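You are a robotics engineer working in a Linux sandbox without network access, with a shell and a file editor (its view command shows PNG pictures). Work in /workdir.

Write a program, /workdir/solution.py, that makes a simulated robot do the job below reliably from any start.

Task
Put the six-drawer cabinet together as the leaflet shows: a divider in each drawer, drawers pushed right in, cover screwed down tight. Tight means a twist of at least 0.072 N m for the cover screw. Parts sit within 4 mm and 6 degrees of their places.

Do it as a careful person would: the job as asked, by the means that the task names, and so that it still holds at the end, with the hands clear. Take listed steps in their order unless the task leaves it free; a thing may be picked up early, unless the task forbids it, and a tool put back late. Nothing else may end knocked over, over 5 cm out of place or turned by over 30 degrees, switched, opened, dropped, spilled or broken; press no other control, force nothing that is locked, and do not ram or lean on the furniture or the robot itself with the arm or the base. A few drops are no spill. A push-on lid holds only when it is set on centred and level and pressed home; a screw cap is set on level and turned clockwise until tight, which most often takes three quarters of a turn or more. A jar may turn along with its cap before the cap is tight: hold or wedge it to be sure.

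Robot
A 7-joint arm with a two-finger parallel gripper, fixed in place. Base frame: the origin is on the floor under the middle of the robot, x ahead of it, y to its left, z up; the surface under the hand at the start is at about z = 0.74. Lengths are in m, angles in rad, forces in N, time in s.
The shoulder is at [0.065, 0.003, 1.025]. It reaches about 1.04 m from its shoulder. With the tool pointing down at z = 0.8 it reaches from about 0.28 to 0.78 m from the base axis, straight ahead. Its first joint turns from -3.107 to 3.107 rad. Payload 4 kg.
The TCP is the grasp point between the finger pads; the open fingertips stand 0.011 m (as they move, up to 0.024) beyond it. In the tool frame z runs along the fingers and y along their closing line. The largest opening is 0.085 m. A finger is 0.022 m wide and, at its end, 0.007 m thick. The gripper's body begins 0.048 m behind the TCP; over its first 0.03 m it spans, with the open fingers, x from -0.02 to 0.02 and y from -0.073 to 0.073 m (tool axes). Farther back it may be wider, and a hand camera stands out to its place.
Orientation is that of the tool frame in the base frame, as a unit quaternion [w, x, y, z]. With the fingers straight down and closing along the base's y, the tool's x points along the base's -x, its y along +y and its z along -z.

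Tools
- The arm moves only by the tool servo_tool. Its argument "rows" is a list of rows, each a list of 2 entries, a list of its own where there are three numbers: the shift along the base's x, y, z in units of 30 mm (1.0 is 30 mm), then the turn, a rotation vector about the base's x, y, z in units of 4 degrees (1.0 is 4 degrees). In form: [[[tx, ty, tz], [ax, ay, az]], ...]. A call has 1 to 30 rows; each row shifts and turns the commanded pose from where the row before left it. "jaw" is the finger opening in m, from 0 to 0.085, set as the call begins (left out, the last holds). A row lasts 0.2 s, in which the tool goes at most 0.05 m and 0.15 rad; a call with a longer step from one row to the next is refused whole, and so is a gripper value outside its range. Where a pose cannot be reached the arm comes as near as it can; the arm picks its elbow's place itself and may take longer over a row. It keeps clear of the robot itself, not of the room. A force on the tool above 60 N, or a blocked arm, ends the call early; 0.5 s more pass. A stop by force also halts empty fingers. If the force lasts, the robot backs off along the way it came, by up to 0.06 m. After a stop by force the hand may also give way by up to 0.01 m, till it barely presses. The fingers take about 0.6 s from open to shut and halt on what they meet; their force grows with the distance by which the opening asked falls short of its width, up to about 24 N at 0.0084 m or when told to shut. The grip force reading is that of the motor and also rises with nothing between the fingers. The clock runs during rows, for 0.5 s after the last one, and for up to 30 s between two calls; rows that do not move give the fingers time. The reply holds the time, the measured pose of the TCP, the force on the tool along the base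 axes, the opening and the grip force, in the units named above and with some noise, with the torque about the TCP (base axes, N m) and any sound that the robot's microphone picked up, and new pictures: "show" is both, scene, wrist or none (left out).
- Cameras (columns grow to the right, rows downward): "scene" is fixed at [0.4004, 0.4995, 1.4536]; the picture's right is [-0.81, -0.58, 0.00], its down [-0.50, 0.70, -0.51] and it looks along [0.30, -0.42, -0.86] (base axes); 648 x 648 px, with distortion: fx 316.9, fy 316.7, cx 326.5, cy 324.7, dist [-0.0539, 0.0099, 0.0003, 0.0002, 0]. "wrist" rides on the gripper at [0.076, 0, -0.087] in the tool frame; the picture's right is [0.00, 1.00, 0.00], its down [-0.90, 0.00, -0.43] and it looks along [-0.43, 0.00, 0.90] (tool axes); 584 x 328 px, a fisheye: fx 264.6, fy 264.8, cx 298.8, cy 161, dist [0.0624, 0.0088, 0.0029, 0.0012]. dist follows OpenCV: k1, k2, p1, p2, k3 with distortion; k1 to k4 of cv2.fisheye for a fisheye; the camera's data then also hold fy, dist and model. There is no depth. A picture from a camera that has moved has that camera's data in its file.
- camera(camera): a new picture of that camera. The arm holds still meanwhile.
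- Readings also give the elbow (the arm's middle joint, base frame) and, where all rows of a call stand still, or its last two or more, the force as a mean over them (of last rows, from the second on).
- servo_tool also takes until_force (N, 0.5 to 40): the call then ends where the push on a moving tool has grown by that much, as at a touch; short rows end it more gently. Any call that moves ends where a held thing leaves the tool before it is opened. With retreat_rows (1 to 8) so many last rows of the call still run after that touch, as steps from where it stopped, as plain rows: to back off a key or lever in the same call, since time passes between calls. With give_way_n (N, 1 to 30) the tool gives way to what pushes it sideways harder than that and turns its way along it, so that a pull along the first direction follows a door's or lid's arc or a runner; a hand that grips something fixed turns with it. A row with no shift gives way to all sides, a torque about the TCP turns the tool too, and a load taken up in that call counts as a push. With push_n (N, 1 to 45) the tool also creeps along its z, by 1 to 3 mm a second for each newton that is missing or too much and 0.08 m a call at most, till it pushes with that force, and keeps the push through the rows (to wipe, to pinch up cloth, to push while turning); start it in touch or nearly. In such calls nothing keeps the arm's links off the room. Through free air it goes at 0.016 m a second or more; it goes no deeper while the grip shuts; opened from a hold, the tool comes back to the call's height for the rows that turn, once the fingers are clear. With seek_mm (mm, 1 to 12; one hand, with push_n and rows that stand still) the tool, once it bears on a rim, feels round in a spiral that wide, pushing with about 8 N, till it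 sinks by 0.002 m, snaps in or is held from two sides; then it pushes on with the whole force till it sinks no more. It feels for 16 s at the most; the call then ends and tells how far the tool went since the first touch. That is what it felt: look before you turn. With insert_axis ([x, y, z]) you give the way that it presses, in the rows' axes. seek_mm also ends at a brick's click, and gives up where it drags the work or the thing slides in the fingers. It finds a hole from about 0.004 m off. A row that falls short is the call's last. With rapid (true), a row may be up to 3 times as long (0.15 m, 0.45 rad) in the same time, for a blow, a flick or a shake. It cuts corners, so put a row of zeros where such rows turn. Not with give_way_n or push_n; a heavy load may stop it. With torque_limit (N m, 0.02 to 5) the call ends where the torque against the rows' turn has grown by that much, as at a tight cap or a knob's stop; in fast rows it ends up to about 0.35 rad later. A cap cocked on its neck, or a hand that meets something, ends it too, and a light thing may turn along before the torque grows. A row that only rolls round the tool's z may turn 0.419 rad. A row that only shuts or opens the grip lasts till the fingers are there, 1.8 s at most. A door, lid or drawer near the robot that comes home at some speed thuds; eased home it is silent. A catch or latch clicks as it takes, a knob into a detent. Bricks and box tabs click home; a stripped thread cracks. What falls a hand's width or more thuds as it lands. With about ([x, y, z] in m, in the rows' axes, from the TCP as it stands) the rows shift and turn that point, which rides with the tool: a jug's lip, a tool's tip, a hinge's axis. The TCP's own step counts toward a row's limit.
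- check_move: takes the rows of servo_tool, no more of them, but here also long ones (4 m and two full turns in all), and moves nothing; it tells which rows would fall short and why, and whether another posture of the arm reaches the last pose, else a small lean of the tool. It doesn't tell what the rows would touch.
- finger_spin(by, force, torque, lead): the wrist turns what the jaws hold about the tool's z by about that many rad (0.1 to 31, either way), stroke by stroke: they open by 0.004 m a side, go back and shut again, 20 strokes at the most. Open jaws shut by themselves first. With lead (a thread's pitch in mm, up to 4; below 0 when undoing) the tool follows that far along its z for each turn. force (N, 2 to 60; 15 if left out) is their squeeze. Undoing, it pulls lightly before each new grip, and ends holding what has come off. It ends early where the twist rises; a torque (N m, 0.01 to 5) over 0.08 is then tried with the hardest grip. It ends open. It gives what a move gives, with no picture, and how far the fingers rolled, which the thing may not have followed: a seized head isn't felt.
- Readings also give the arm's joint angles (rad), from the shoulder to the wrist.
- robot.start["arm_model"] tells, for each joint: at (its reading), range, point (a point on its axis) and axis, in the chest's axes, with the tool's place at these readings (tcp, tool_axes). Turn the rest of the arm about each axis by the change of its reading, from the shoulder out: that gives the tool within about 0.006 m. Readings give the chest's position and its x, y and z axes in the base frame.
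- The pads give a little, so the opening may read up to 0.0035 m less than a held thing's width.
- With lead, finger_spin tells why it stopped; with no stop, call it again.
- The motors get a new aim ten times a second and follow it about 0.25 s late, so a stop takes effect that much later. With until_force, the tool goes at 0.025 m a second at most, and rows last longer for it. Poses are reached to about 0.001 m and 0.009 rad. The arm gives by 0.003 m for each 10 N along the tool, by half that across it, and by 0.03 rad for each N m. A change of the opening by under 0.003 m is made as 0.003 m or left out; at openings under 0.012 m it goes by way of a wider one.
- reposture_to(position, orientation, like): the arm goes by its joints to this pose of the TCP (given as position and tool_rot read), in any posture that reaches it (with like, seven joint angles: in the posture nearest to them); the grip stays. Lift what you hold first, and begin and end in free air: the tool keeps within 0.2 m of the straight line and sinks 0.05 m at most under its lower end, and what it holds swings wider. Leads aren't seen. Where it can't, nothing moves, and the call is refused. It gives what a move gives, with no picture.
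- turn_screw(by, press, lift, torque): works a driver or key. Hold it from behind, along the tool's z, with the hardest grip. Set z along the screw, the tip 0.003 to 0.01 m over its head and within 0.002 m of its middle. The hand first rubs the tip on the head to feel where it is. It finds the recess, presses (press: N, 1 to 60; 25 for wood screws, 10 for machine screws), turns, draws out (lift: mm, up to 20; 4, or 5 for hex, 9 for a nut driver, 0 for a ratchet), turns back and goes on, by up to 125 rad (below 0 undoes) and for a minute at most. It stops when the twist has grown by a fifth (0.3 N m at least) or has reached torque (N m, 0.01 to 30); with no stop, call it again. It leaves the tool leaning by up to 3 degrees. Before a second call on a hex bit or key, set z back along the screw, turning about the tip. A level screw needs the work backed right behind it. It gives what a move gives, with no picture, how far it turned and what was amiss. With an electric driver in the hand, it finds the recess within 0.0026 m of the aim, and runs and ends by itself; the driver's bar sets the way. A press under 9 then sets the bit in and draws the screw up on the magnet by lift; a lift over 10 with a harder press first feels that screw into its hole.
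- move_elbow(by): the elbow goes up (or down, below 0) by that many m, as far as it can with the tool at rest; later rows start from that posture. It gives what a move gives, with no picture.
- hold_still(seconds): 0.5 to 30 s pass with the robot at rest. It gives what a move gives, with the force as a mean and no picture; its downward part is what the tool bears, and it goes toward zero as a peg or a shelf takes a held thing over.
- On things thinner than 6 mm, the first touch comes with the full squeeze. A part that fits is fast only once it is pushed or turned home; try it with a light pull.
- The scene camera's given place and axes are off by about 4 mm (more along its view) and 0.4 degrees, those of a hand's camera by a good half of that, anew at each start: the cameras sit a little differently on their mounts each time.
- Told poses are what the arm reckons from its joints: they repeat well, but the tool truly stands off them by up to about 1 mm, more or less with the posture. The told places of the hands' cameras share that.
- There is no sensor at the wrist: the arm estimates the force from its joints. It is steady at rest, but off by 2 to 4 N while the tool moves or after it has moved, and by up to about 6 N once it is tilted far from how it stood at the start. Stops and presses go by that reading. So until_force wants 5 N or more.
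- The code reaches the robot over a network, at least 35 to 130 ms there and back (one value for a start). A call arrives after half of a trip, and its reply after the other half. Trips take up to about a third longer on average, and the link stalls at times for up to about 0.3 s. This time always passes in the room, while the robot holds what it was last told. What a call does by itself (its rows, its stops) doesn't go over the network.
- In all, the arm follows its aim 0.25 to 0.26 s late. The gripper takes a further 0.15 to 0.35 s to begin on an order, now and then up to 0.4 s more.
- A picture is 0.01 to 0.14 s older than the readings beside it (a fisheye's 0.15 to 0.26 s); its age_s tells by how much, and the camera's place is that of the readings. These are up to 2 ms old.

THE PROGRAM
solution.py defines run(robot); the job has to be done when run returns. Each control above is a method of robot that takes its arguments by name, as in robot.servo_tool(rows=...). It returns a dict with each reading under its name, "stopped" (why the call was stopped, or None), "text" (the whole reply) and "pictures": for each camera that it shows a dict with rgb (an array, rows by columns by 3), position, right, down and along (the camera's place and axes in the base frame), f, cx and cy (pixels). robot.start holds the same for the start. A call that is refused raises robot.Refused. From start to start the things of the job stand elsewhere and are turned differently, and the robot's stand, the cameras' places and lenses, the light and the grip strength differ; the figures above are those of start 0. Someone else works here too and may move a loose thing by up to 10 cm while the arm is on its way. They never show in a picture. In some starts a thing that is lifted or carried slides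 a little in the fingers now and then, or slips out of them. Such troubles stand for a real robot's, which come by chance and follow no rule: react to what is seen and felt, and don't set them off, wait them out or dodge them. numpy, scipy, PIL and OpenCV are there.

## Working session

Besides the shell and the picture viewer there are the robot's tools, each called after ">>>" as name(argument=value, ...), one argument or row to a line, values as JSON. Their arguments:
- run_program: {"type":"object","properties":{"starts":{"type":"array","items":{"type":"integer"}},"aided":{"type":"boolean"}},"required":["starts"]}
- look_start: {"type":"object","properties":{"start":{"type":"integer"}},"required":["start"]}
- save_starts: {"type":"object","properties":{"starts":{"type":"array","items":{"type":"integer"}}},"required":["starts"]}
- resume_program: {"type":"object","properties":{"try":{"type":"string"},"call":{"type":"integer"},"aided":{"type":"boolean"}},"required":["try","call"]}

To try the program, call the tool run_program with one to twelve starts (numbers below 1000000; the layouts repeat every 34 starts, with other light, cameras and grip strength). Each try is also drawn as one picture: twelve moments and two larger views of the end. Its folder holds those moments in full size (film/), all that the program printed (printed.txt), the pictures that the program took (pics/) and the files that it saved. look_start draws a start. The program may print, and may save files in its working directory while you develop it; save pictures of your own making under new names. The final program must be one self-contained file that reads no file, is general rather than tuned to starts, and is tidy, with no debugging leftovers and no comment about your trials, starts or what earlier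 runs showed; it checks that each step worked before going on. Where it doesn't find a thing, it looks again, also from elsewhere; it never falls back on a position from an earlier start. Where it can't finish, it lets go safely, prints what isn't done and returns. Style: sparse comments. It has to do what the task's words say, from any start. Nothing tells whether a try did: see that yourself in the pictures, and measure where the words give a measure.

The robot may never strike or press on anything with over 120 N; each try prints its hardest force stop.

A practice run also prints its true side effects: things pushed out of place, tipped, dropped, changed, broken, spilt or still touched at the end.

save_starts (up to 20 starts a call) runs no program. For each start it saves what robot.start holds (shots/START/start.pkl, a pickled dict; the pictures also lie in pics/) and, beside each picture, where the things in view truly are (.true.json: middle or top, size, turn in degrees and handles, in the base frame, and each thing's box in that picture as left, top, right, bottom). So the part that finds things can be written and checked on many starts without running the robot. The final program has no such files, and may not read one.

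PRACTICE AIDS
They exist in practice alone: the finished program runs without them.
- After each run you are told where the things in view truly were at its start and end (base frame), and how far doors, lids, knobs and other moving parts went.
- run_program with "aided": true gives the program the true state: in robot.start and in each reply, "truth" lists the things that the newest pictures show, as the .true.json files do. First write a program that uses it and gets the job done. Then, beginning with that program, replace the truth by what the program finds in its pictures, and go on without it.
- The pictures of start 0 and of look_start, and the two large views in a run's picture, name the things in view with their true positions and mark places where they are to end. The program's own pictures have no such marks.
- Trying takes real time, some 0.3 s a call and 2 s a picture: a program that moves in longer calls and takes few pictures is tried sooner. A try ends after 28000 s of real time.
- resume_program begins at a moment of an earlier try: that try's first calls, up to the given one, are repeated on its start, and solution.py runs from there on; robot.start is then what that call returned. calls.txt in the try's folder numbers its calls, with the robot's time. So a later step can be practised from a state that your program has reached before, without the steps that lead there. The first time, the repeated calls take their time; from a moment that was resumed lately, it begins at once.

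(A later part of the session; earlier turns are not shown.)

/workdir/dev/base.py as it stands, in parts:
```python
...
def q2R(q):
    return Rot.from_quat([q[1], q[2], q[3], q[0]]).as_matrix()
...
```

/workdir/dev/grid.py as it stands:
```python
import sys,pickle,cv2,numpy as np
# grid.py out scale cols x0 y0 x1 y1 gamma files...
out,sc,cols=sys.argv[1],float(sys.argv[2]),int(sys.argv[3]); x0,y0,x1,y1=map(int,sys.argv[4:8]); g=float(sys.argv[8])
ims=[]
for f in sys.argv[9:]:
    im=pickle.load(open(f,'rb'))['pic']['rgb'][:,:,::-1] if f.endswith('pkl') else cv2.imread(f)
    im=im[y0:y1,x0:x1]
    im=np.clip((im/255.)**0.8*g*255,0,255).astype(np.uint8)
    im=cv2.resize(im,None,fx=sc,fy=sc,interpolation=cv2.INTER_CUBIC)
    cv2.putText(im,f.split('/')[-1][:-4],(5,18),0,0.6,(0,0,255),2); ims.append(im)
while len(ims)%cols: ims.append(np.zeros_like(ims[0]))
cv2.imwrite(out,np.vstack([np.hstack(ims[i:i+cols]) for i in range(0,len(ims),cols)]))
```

View /workdir/v/a.png

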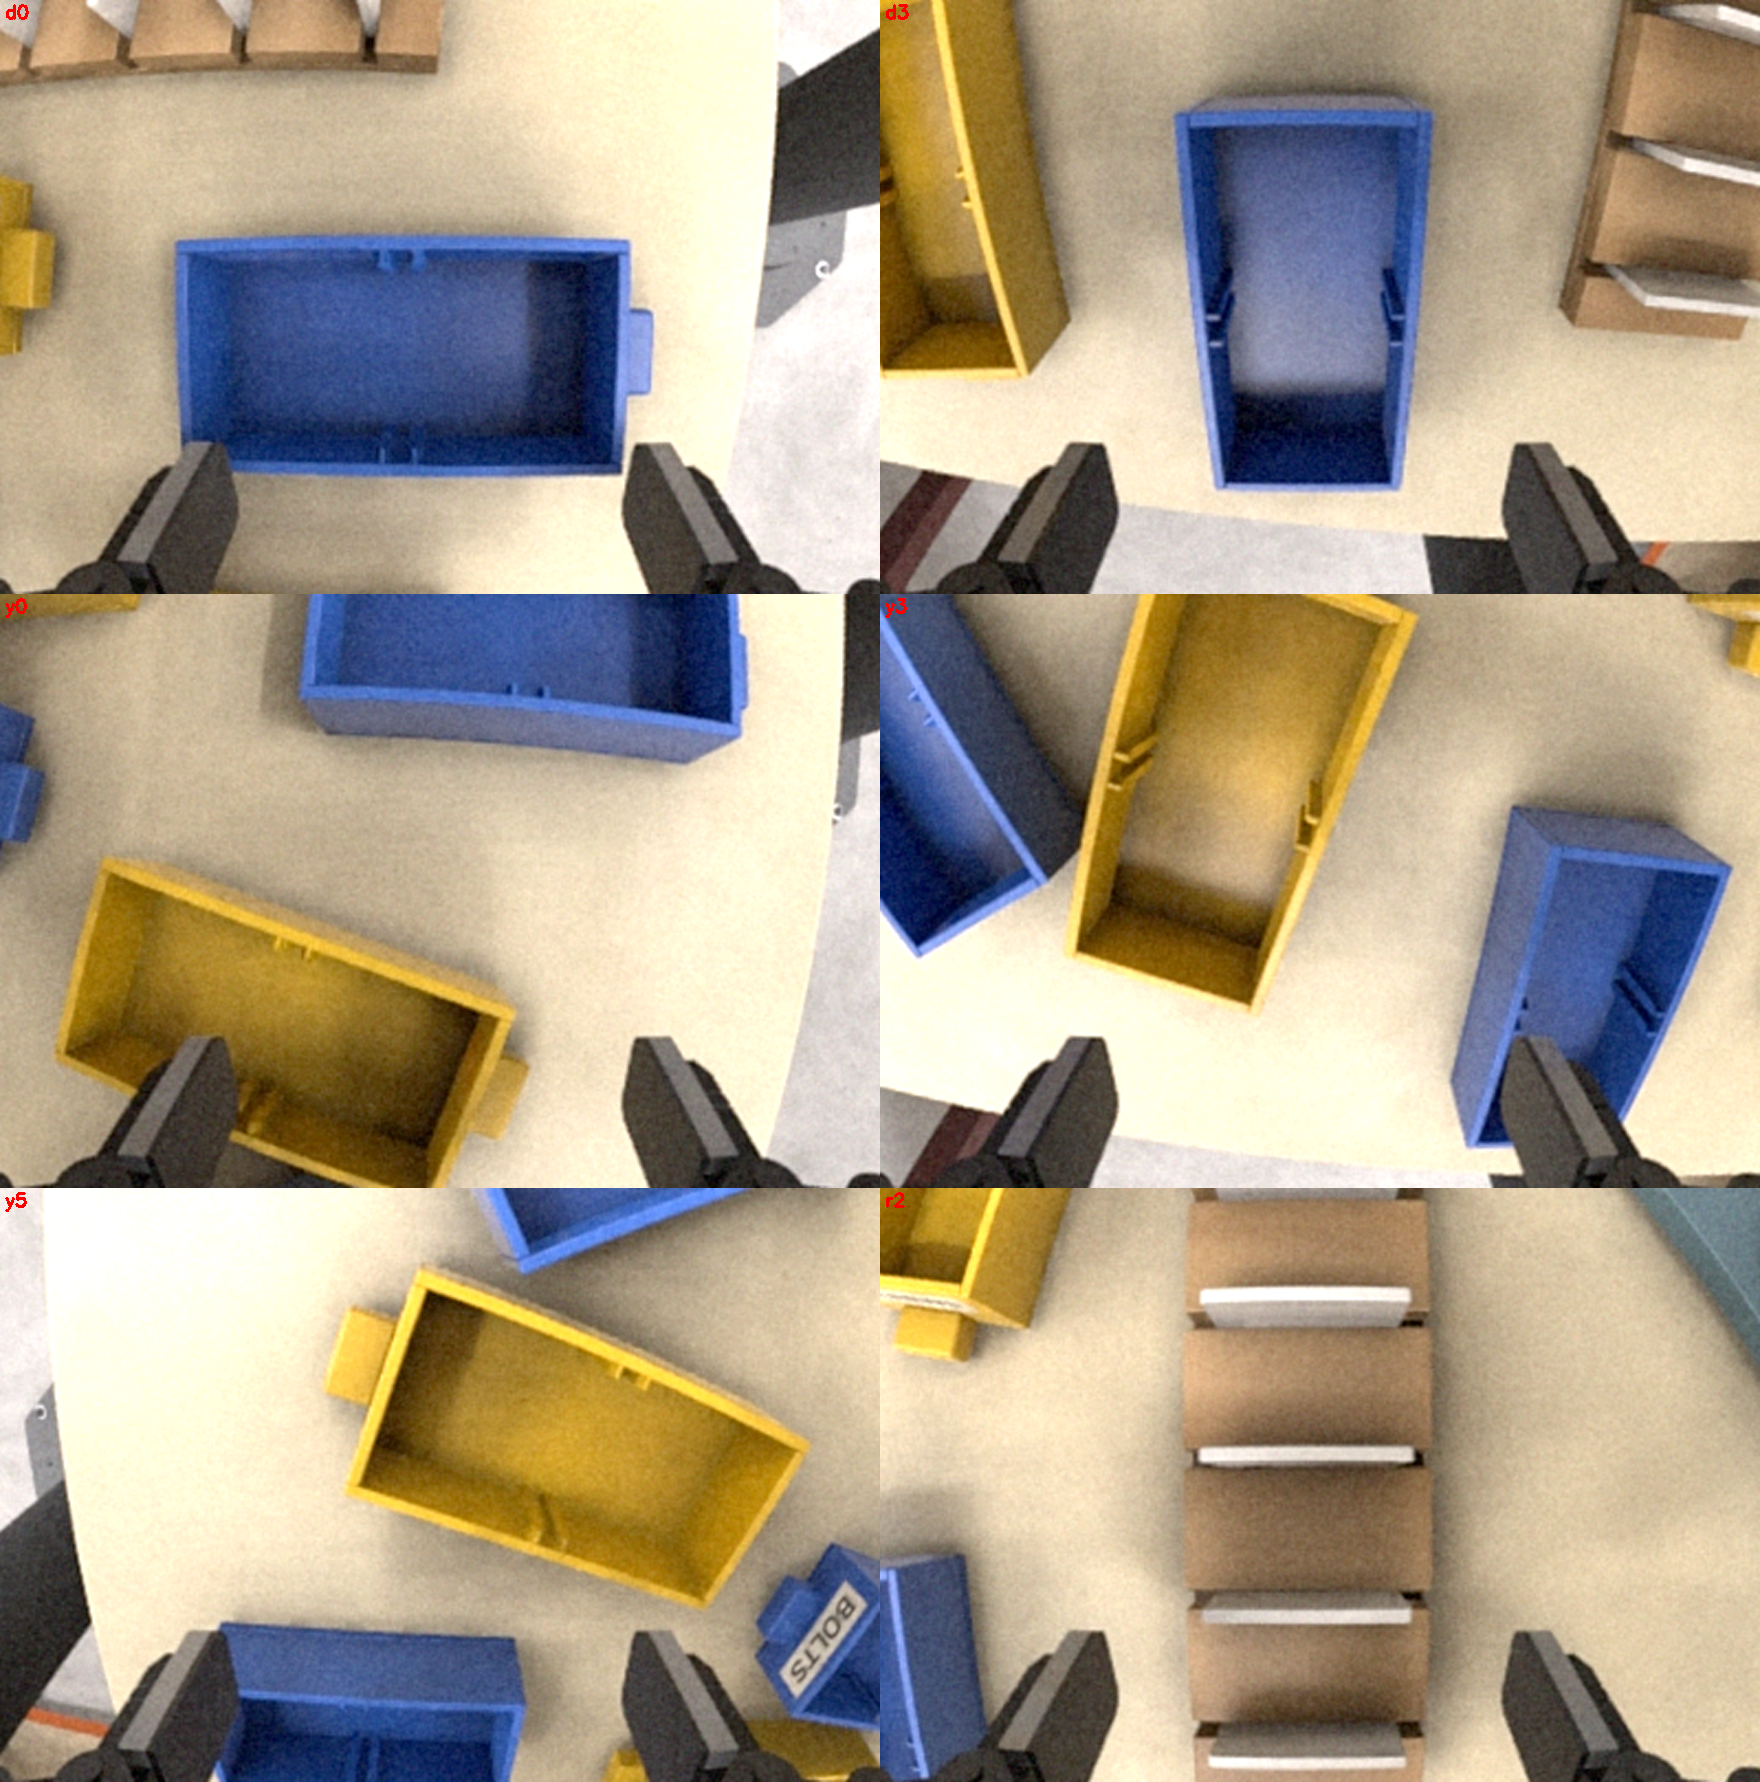

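View /workdir/v/b.png

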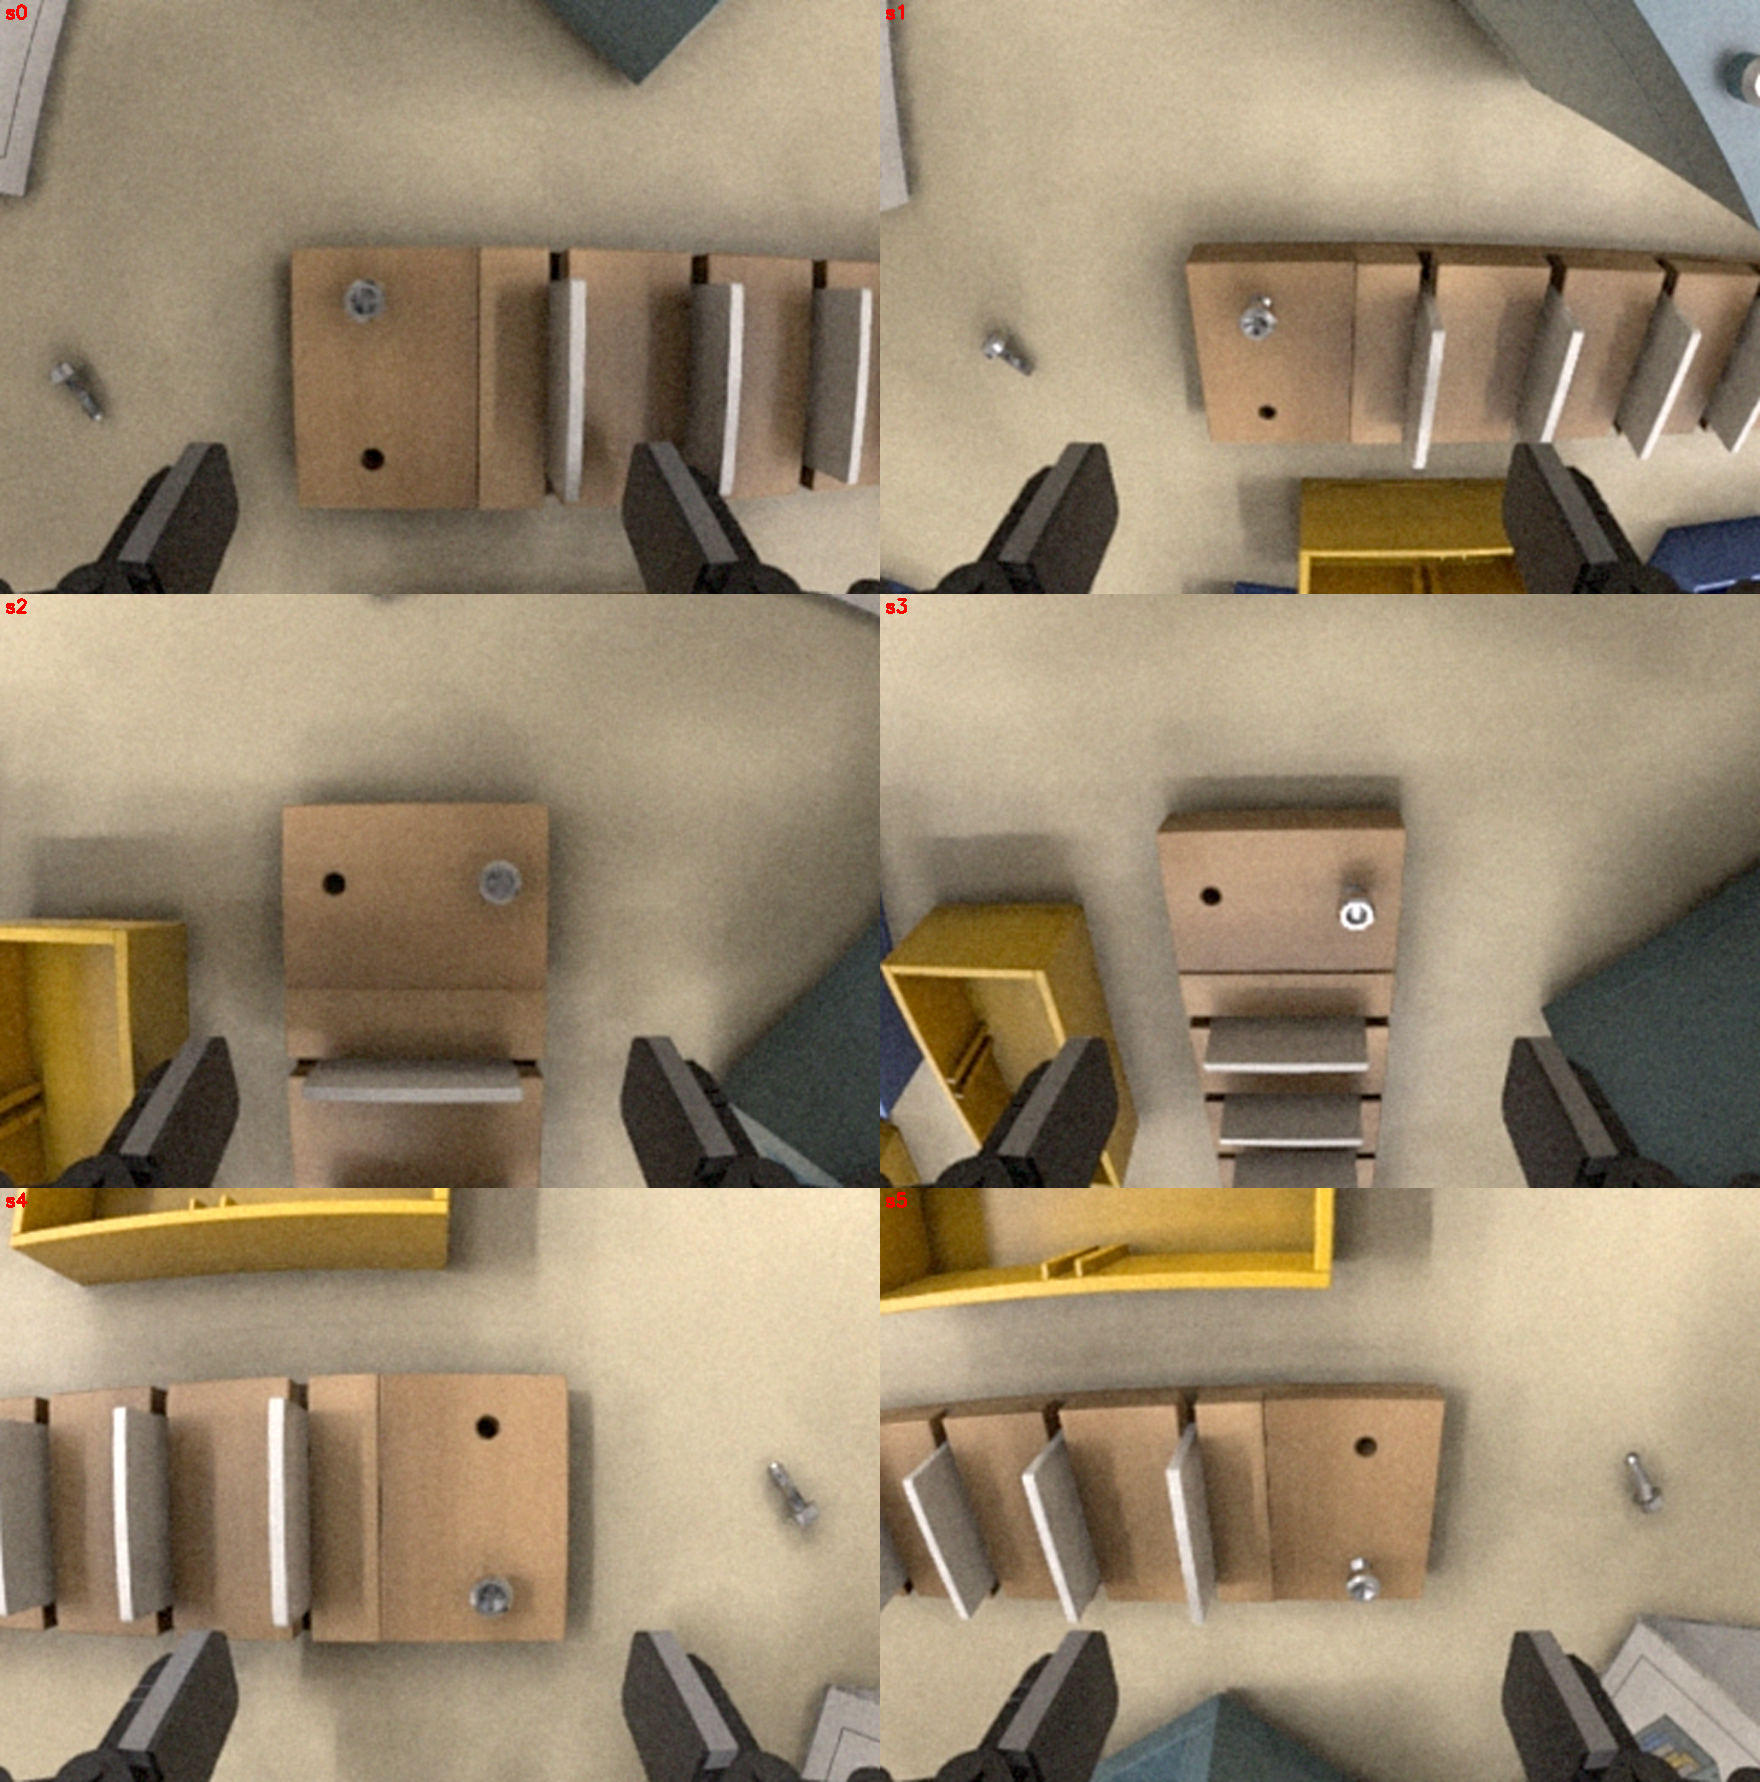

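```bash
cd /workdir; R=runs/005_start0; python3 dev/grid.py v/a.png 2 2 80 0 520 280 1.6 $R/sh1.pkl $R/sh2.pkl $R/cv2.pkl $R/cv1.pkl $R/bp1.pkl $R/bp3.pkl
```

```text
(no output)
```

View /workdir/v/a.png

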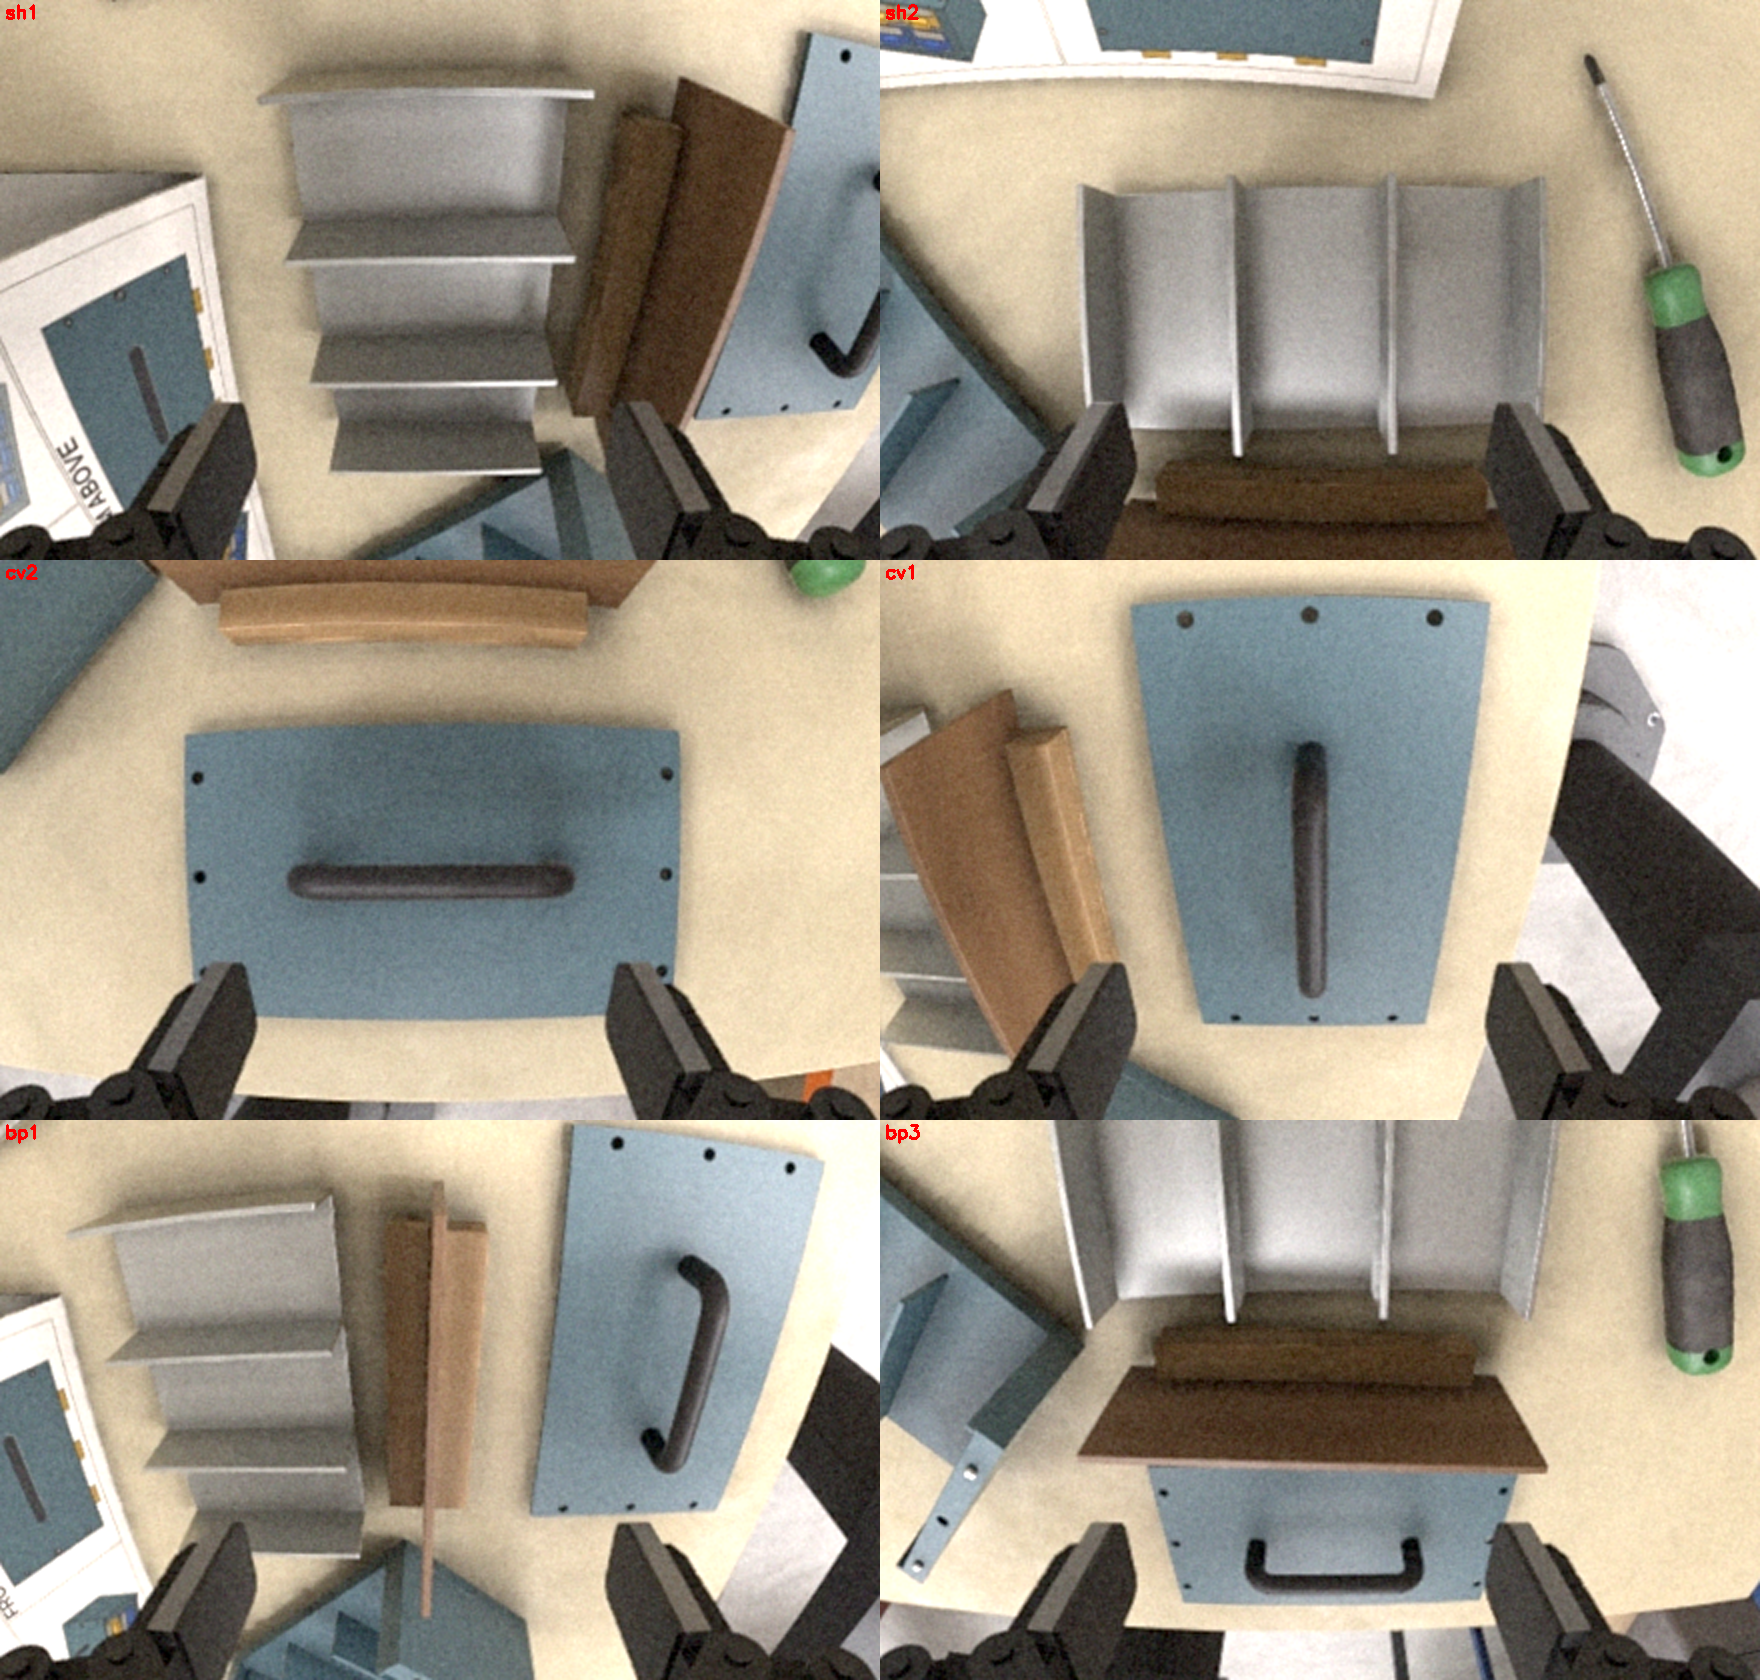

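```bash
cd /workdir; cat > /tmp/t.py <<'E'
import sys; sys.path.insert(0,'dev')
from base import *
import glob
np.set_printoptions(precision=5,suppress=True)
Ms=[];ts=[]
for f in sorted(glob.glob('runs/005_start0/*.pkl')):
    d=pickle.load(open(f,'rb')); p=d['pic']; r=d['reading']
    C=np.stack([p['right'],p['down'],p['along']],1); R=q2R(r['tool_rot'])
    Ms.append(R.T@C); ts.append(R.T@(p['position']-r['position']))
print(np.mean(Ms,0),np.std(Ms,0),np.mean(ts,0),np.std(ts,0)); print(r)
for s in range(0,34,4):
    d=pickle.load(open(f'shots/{s}/start.pkl','rb')); p=d['pictures']['wrist']
    C=np.stack([p['right'],p['down'],p['along']],1); R=q2R(d['tool_rot'])
    print(s,(R.T@C)[:,2],R.T@(p['position']-d['position']),p['f'],p['fy'],p['cx'],p['cy'],p['dist'],p['age_s'])
ims=[pickle.load(open(f'shots/{s}/start.pkl','rb'))['pictures']['wrist']['rgb'][185:328,100:290,::-1] for s in range(12)]
ims=[cv2.resize(np.clip((i/255.)**0.6*300,0,255).astype(np.uint8),None,fx=2.4,fy=2.4,interpolation=cv2.INTER_CUBIC) for i in ims]
cv2.imwrite('v/a.png',np.vstack([np.hstack(ims[i:i+4]) for i in (0,4,8)]))
E
python3 /tmp/t.py
```

```text
Traceback (most recent call last):
  File "/tmp/t.py", line 8, in <module>
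    C=np.stack([p['right'],p['down'],p['along']],1); R=q2R(r['tool_rot'])
                                                           ~^^^^^^^^^^^^
KeyError: 'tool_rot'
```

View /workdir/v/a.png

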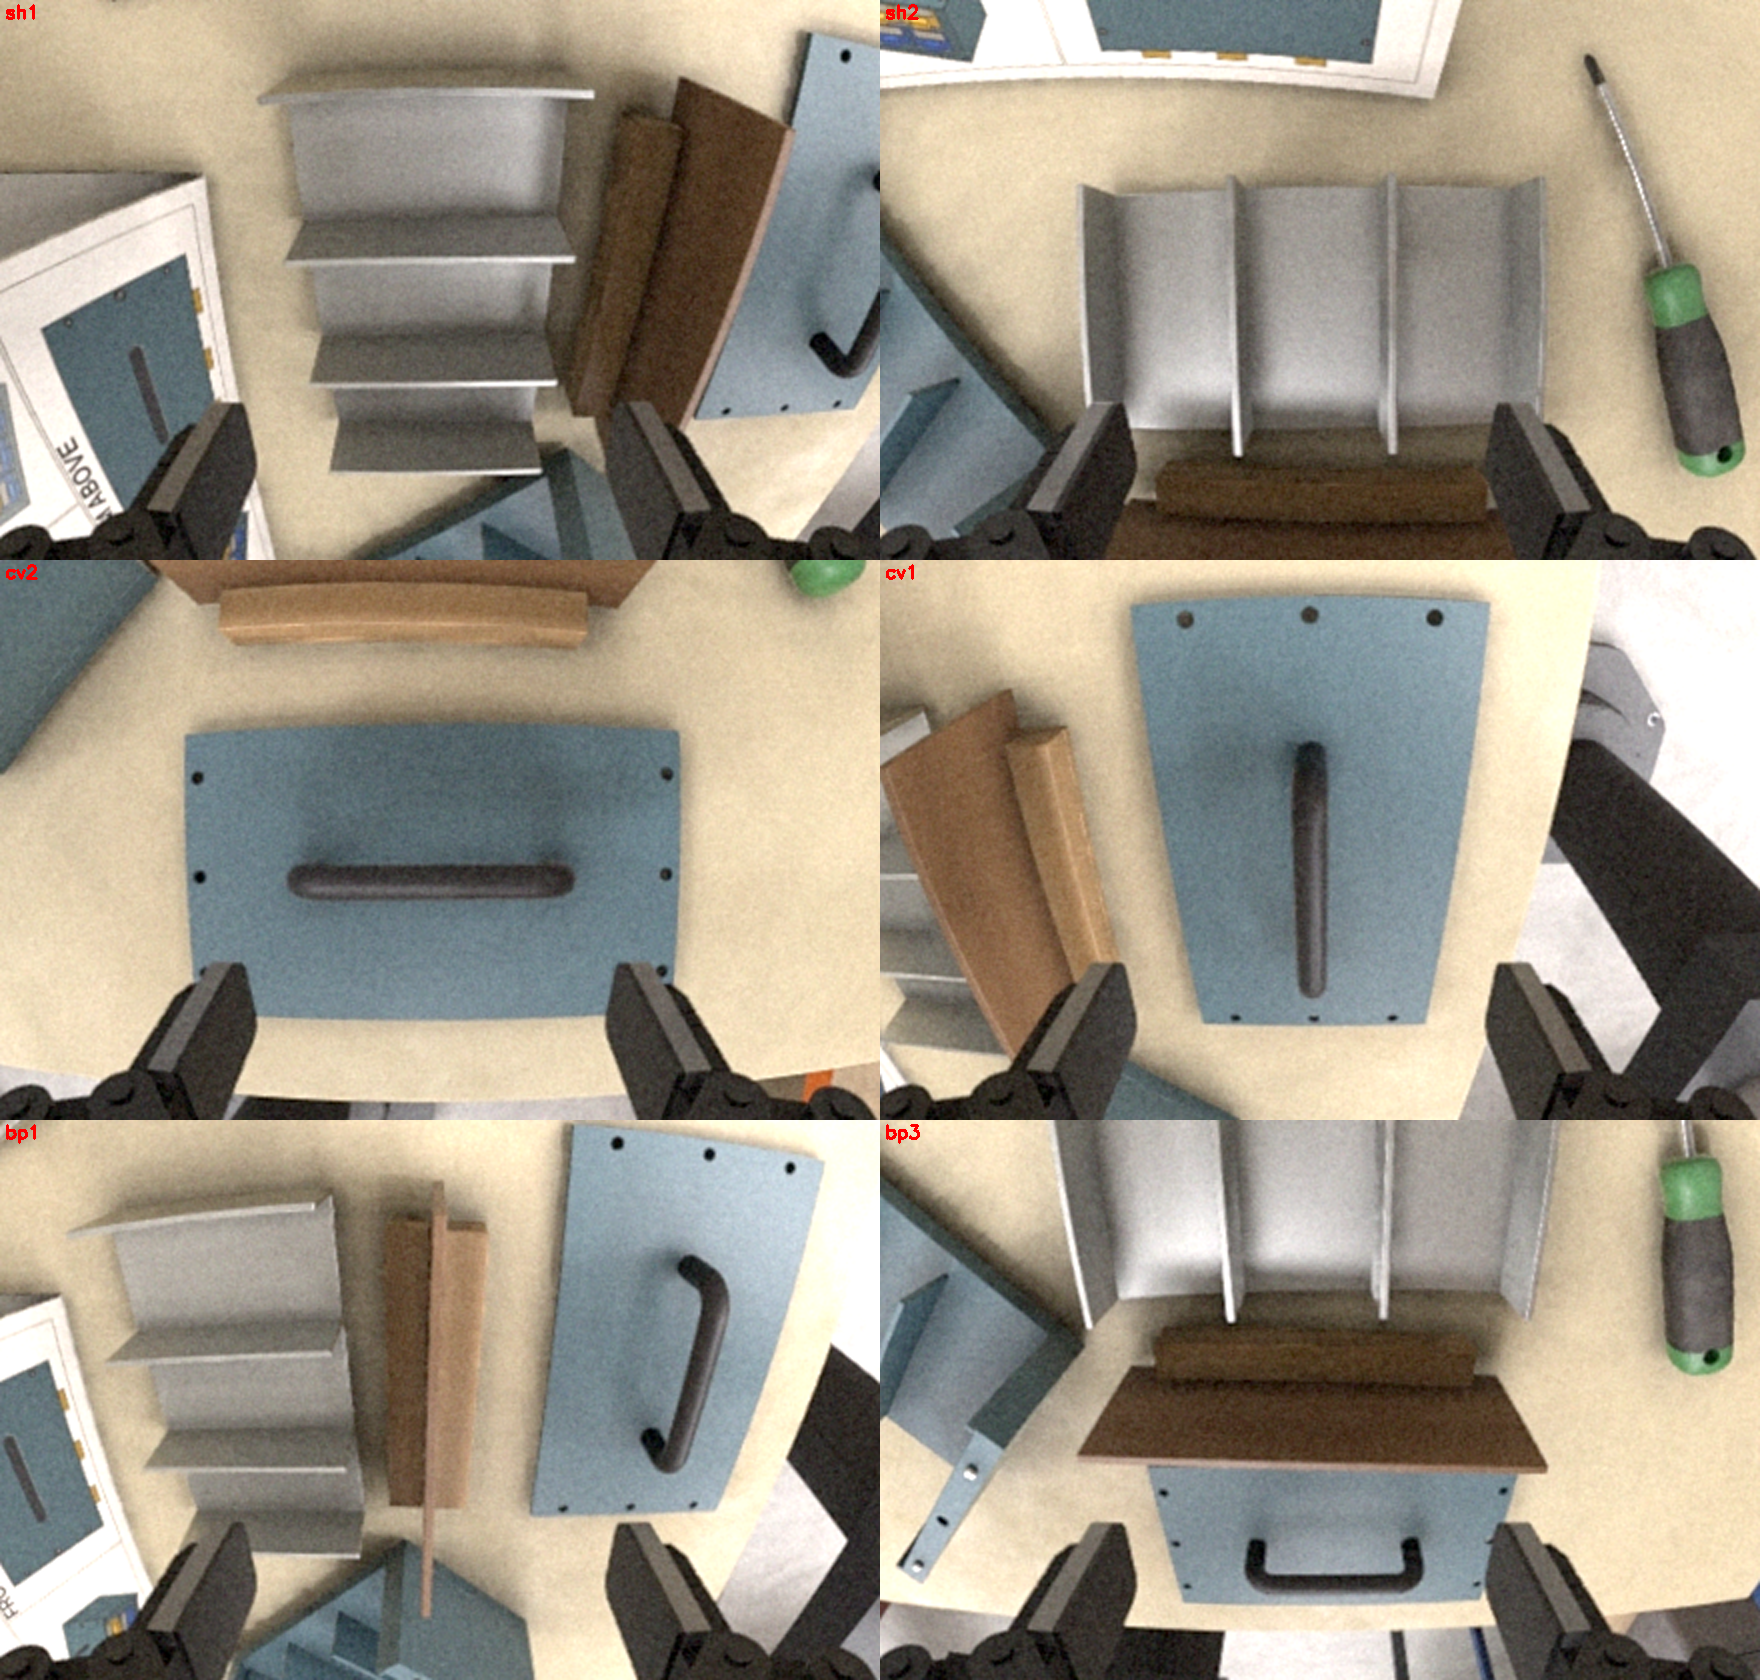

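```bash
cd /workdir; cat > /tmp/t.py <<'E'
import sys; sys.path.insert(0,'dev')
from base import *
import glob
np.set_printoptions(precision=5,suppress=True)
print(pickle.load(open('runs/005_start0/f0.pkl','rb'))['reading'])
Ms=[];ts=[]
for s in range(0,34):
    d=pickle.load(open(f'shots/{s}/start.pkl','rb')); p=d['pictures']['wrist']
    C=np.stack([p['right'],p['down'],p['along']],1); R=q2R(d['tool_rot'])
    Ms.append(R.T@C); ts.append(R.T@(p['position']-d['position']))
    if s%8==0: print(p['f'],p['fy'],p['cx'],p['cy'],p['dist'],p['age_s'])
print(np.mean(Ms,0),np.std(Ms,0),np.mean(ts,0),np.std(ts,0))
ims=[pickle.load(open(f'shots/{s}/start.pkl','rb'))['pictures']['wrist']['rgb'][185:328,100:290,::-1] for s in range(8)]
ims=[cv2.resize(np.clip((i/255.)**0.6*300,0,255).astype(np.uint8),None,fx=2.4,fy=2.4,interpolation=cv2.INTER_CUBIC) for i in ims]
cv2.imwrite('v/a.png',np.vstack([np.hstack(ims[i:i+4]) for i in (0,4)]))
E
python3 /tmp/t.py
```

```text
{'stopped': None, 'text': 'taken', 'taken': ''}
264.6 264.8 298.8 161.0 [0.0624 0.0088 0.0029 0.0012] 0.162
264.6 264.8 298.8 161.0 [0.0624 0.0088 0.0029 0.0012] 0.237
264.6 264.8 298.8 161.0 [0.0624 0.0088 0.0029 0.0012] 0.238
264.6 264.8 298.8 161.0 [0.0624 0.0088 0.0029 0.0012] 0.251
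264.6 264.8 298.8 161.0 [0.0624 0.0088 0.0029 0.0012] 0.218
[[ 0.00037 -0.90261 -0.43047]
 [ 1.       0.00034  0.00014]
 [ 0.00003 -0.43047  0.90262]] [[0.00104 0.00036 0.00077]
 [0.      0.00101 0.00095]
 [0.00091 0.00077 0.00036]] [ 0.07557  0.00005 -0.08679] [0.00048 0.00033 0.00016]
```

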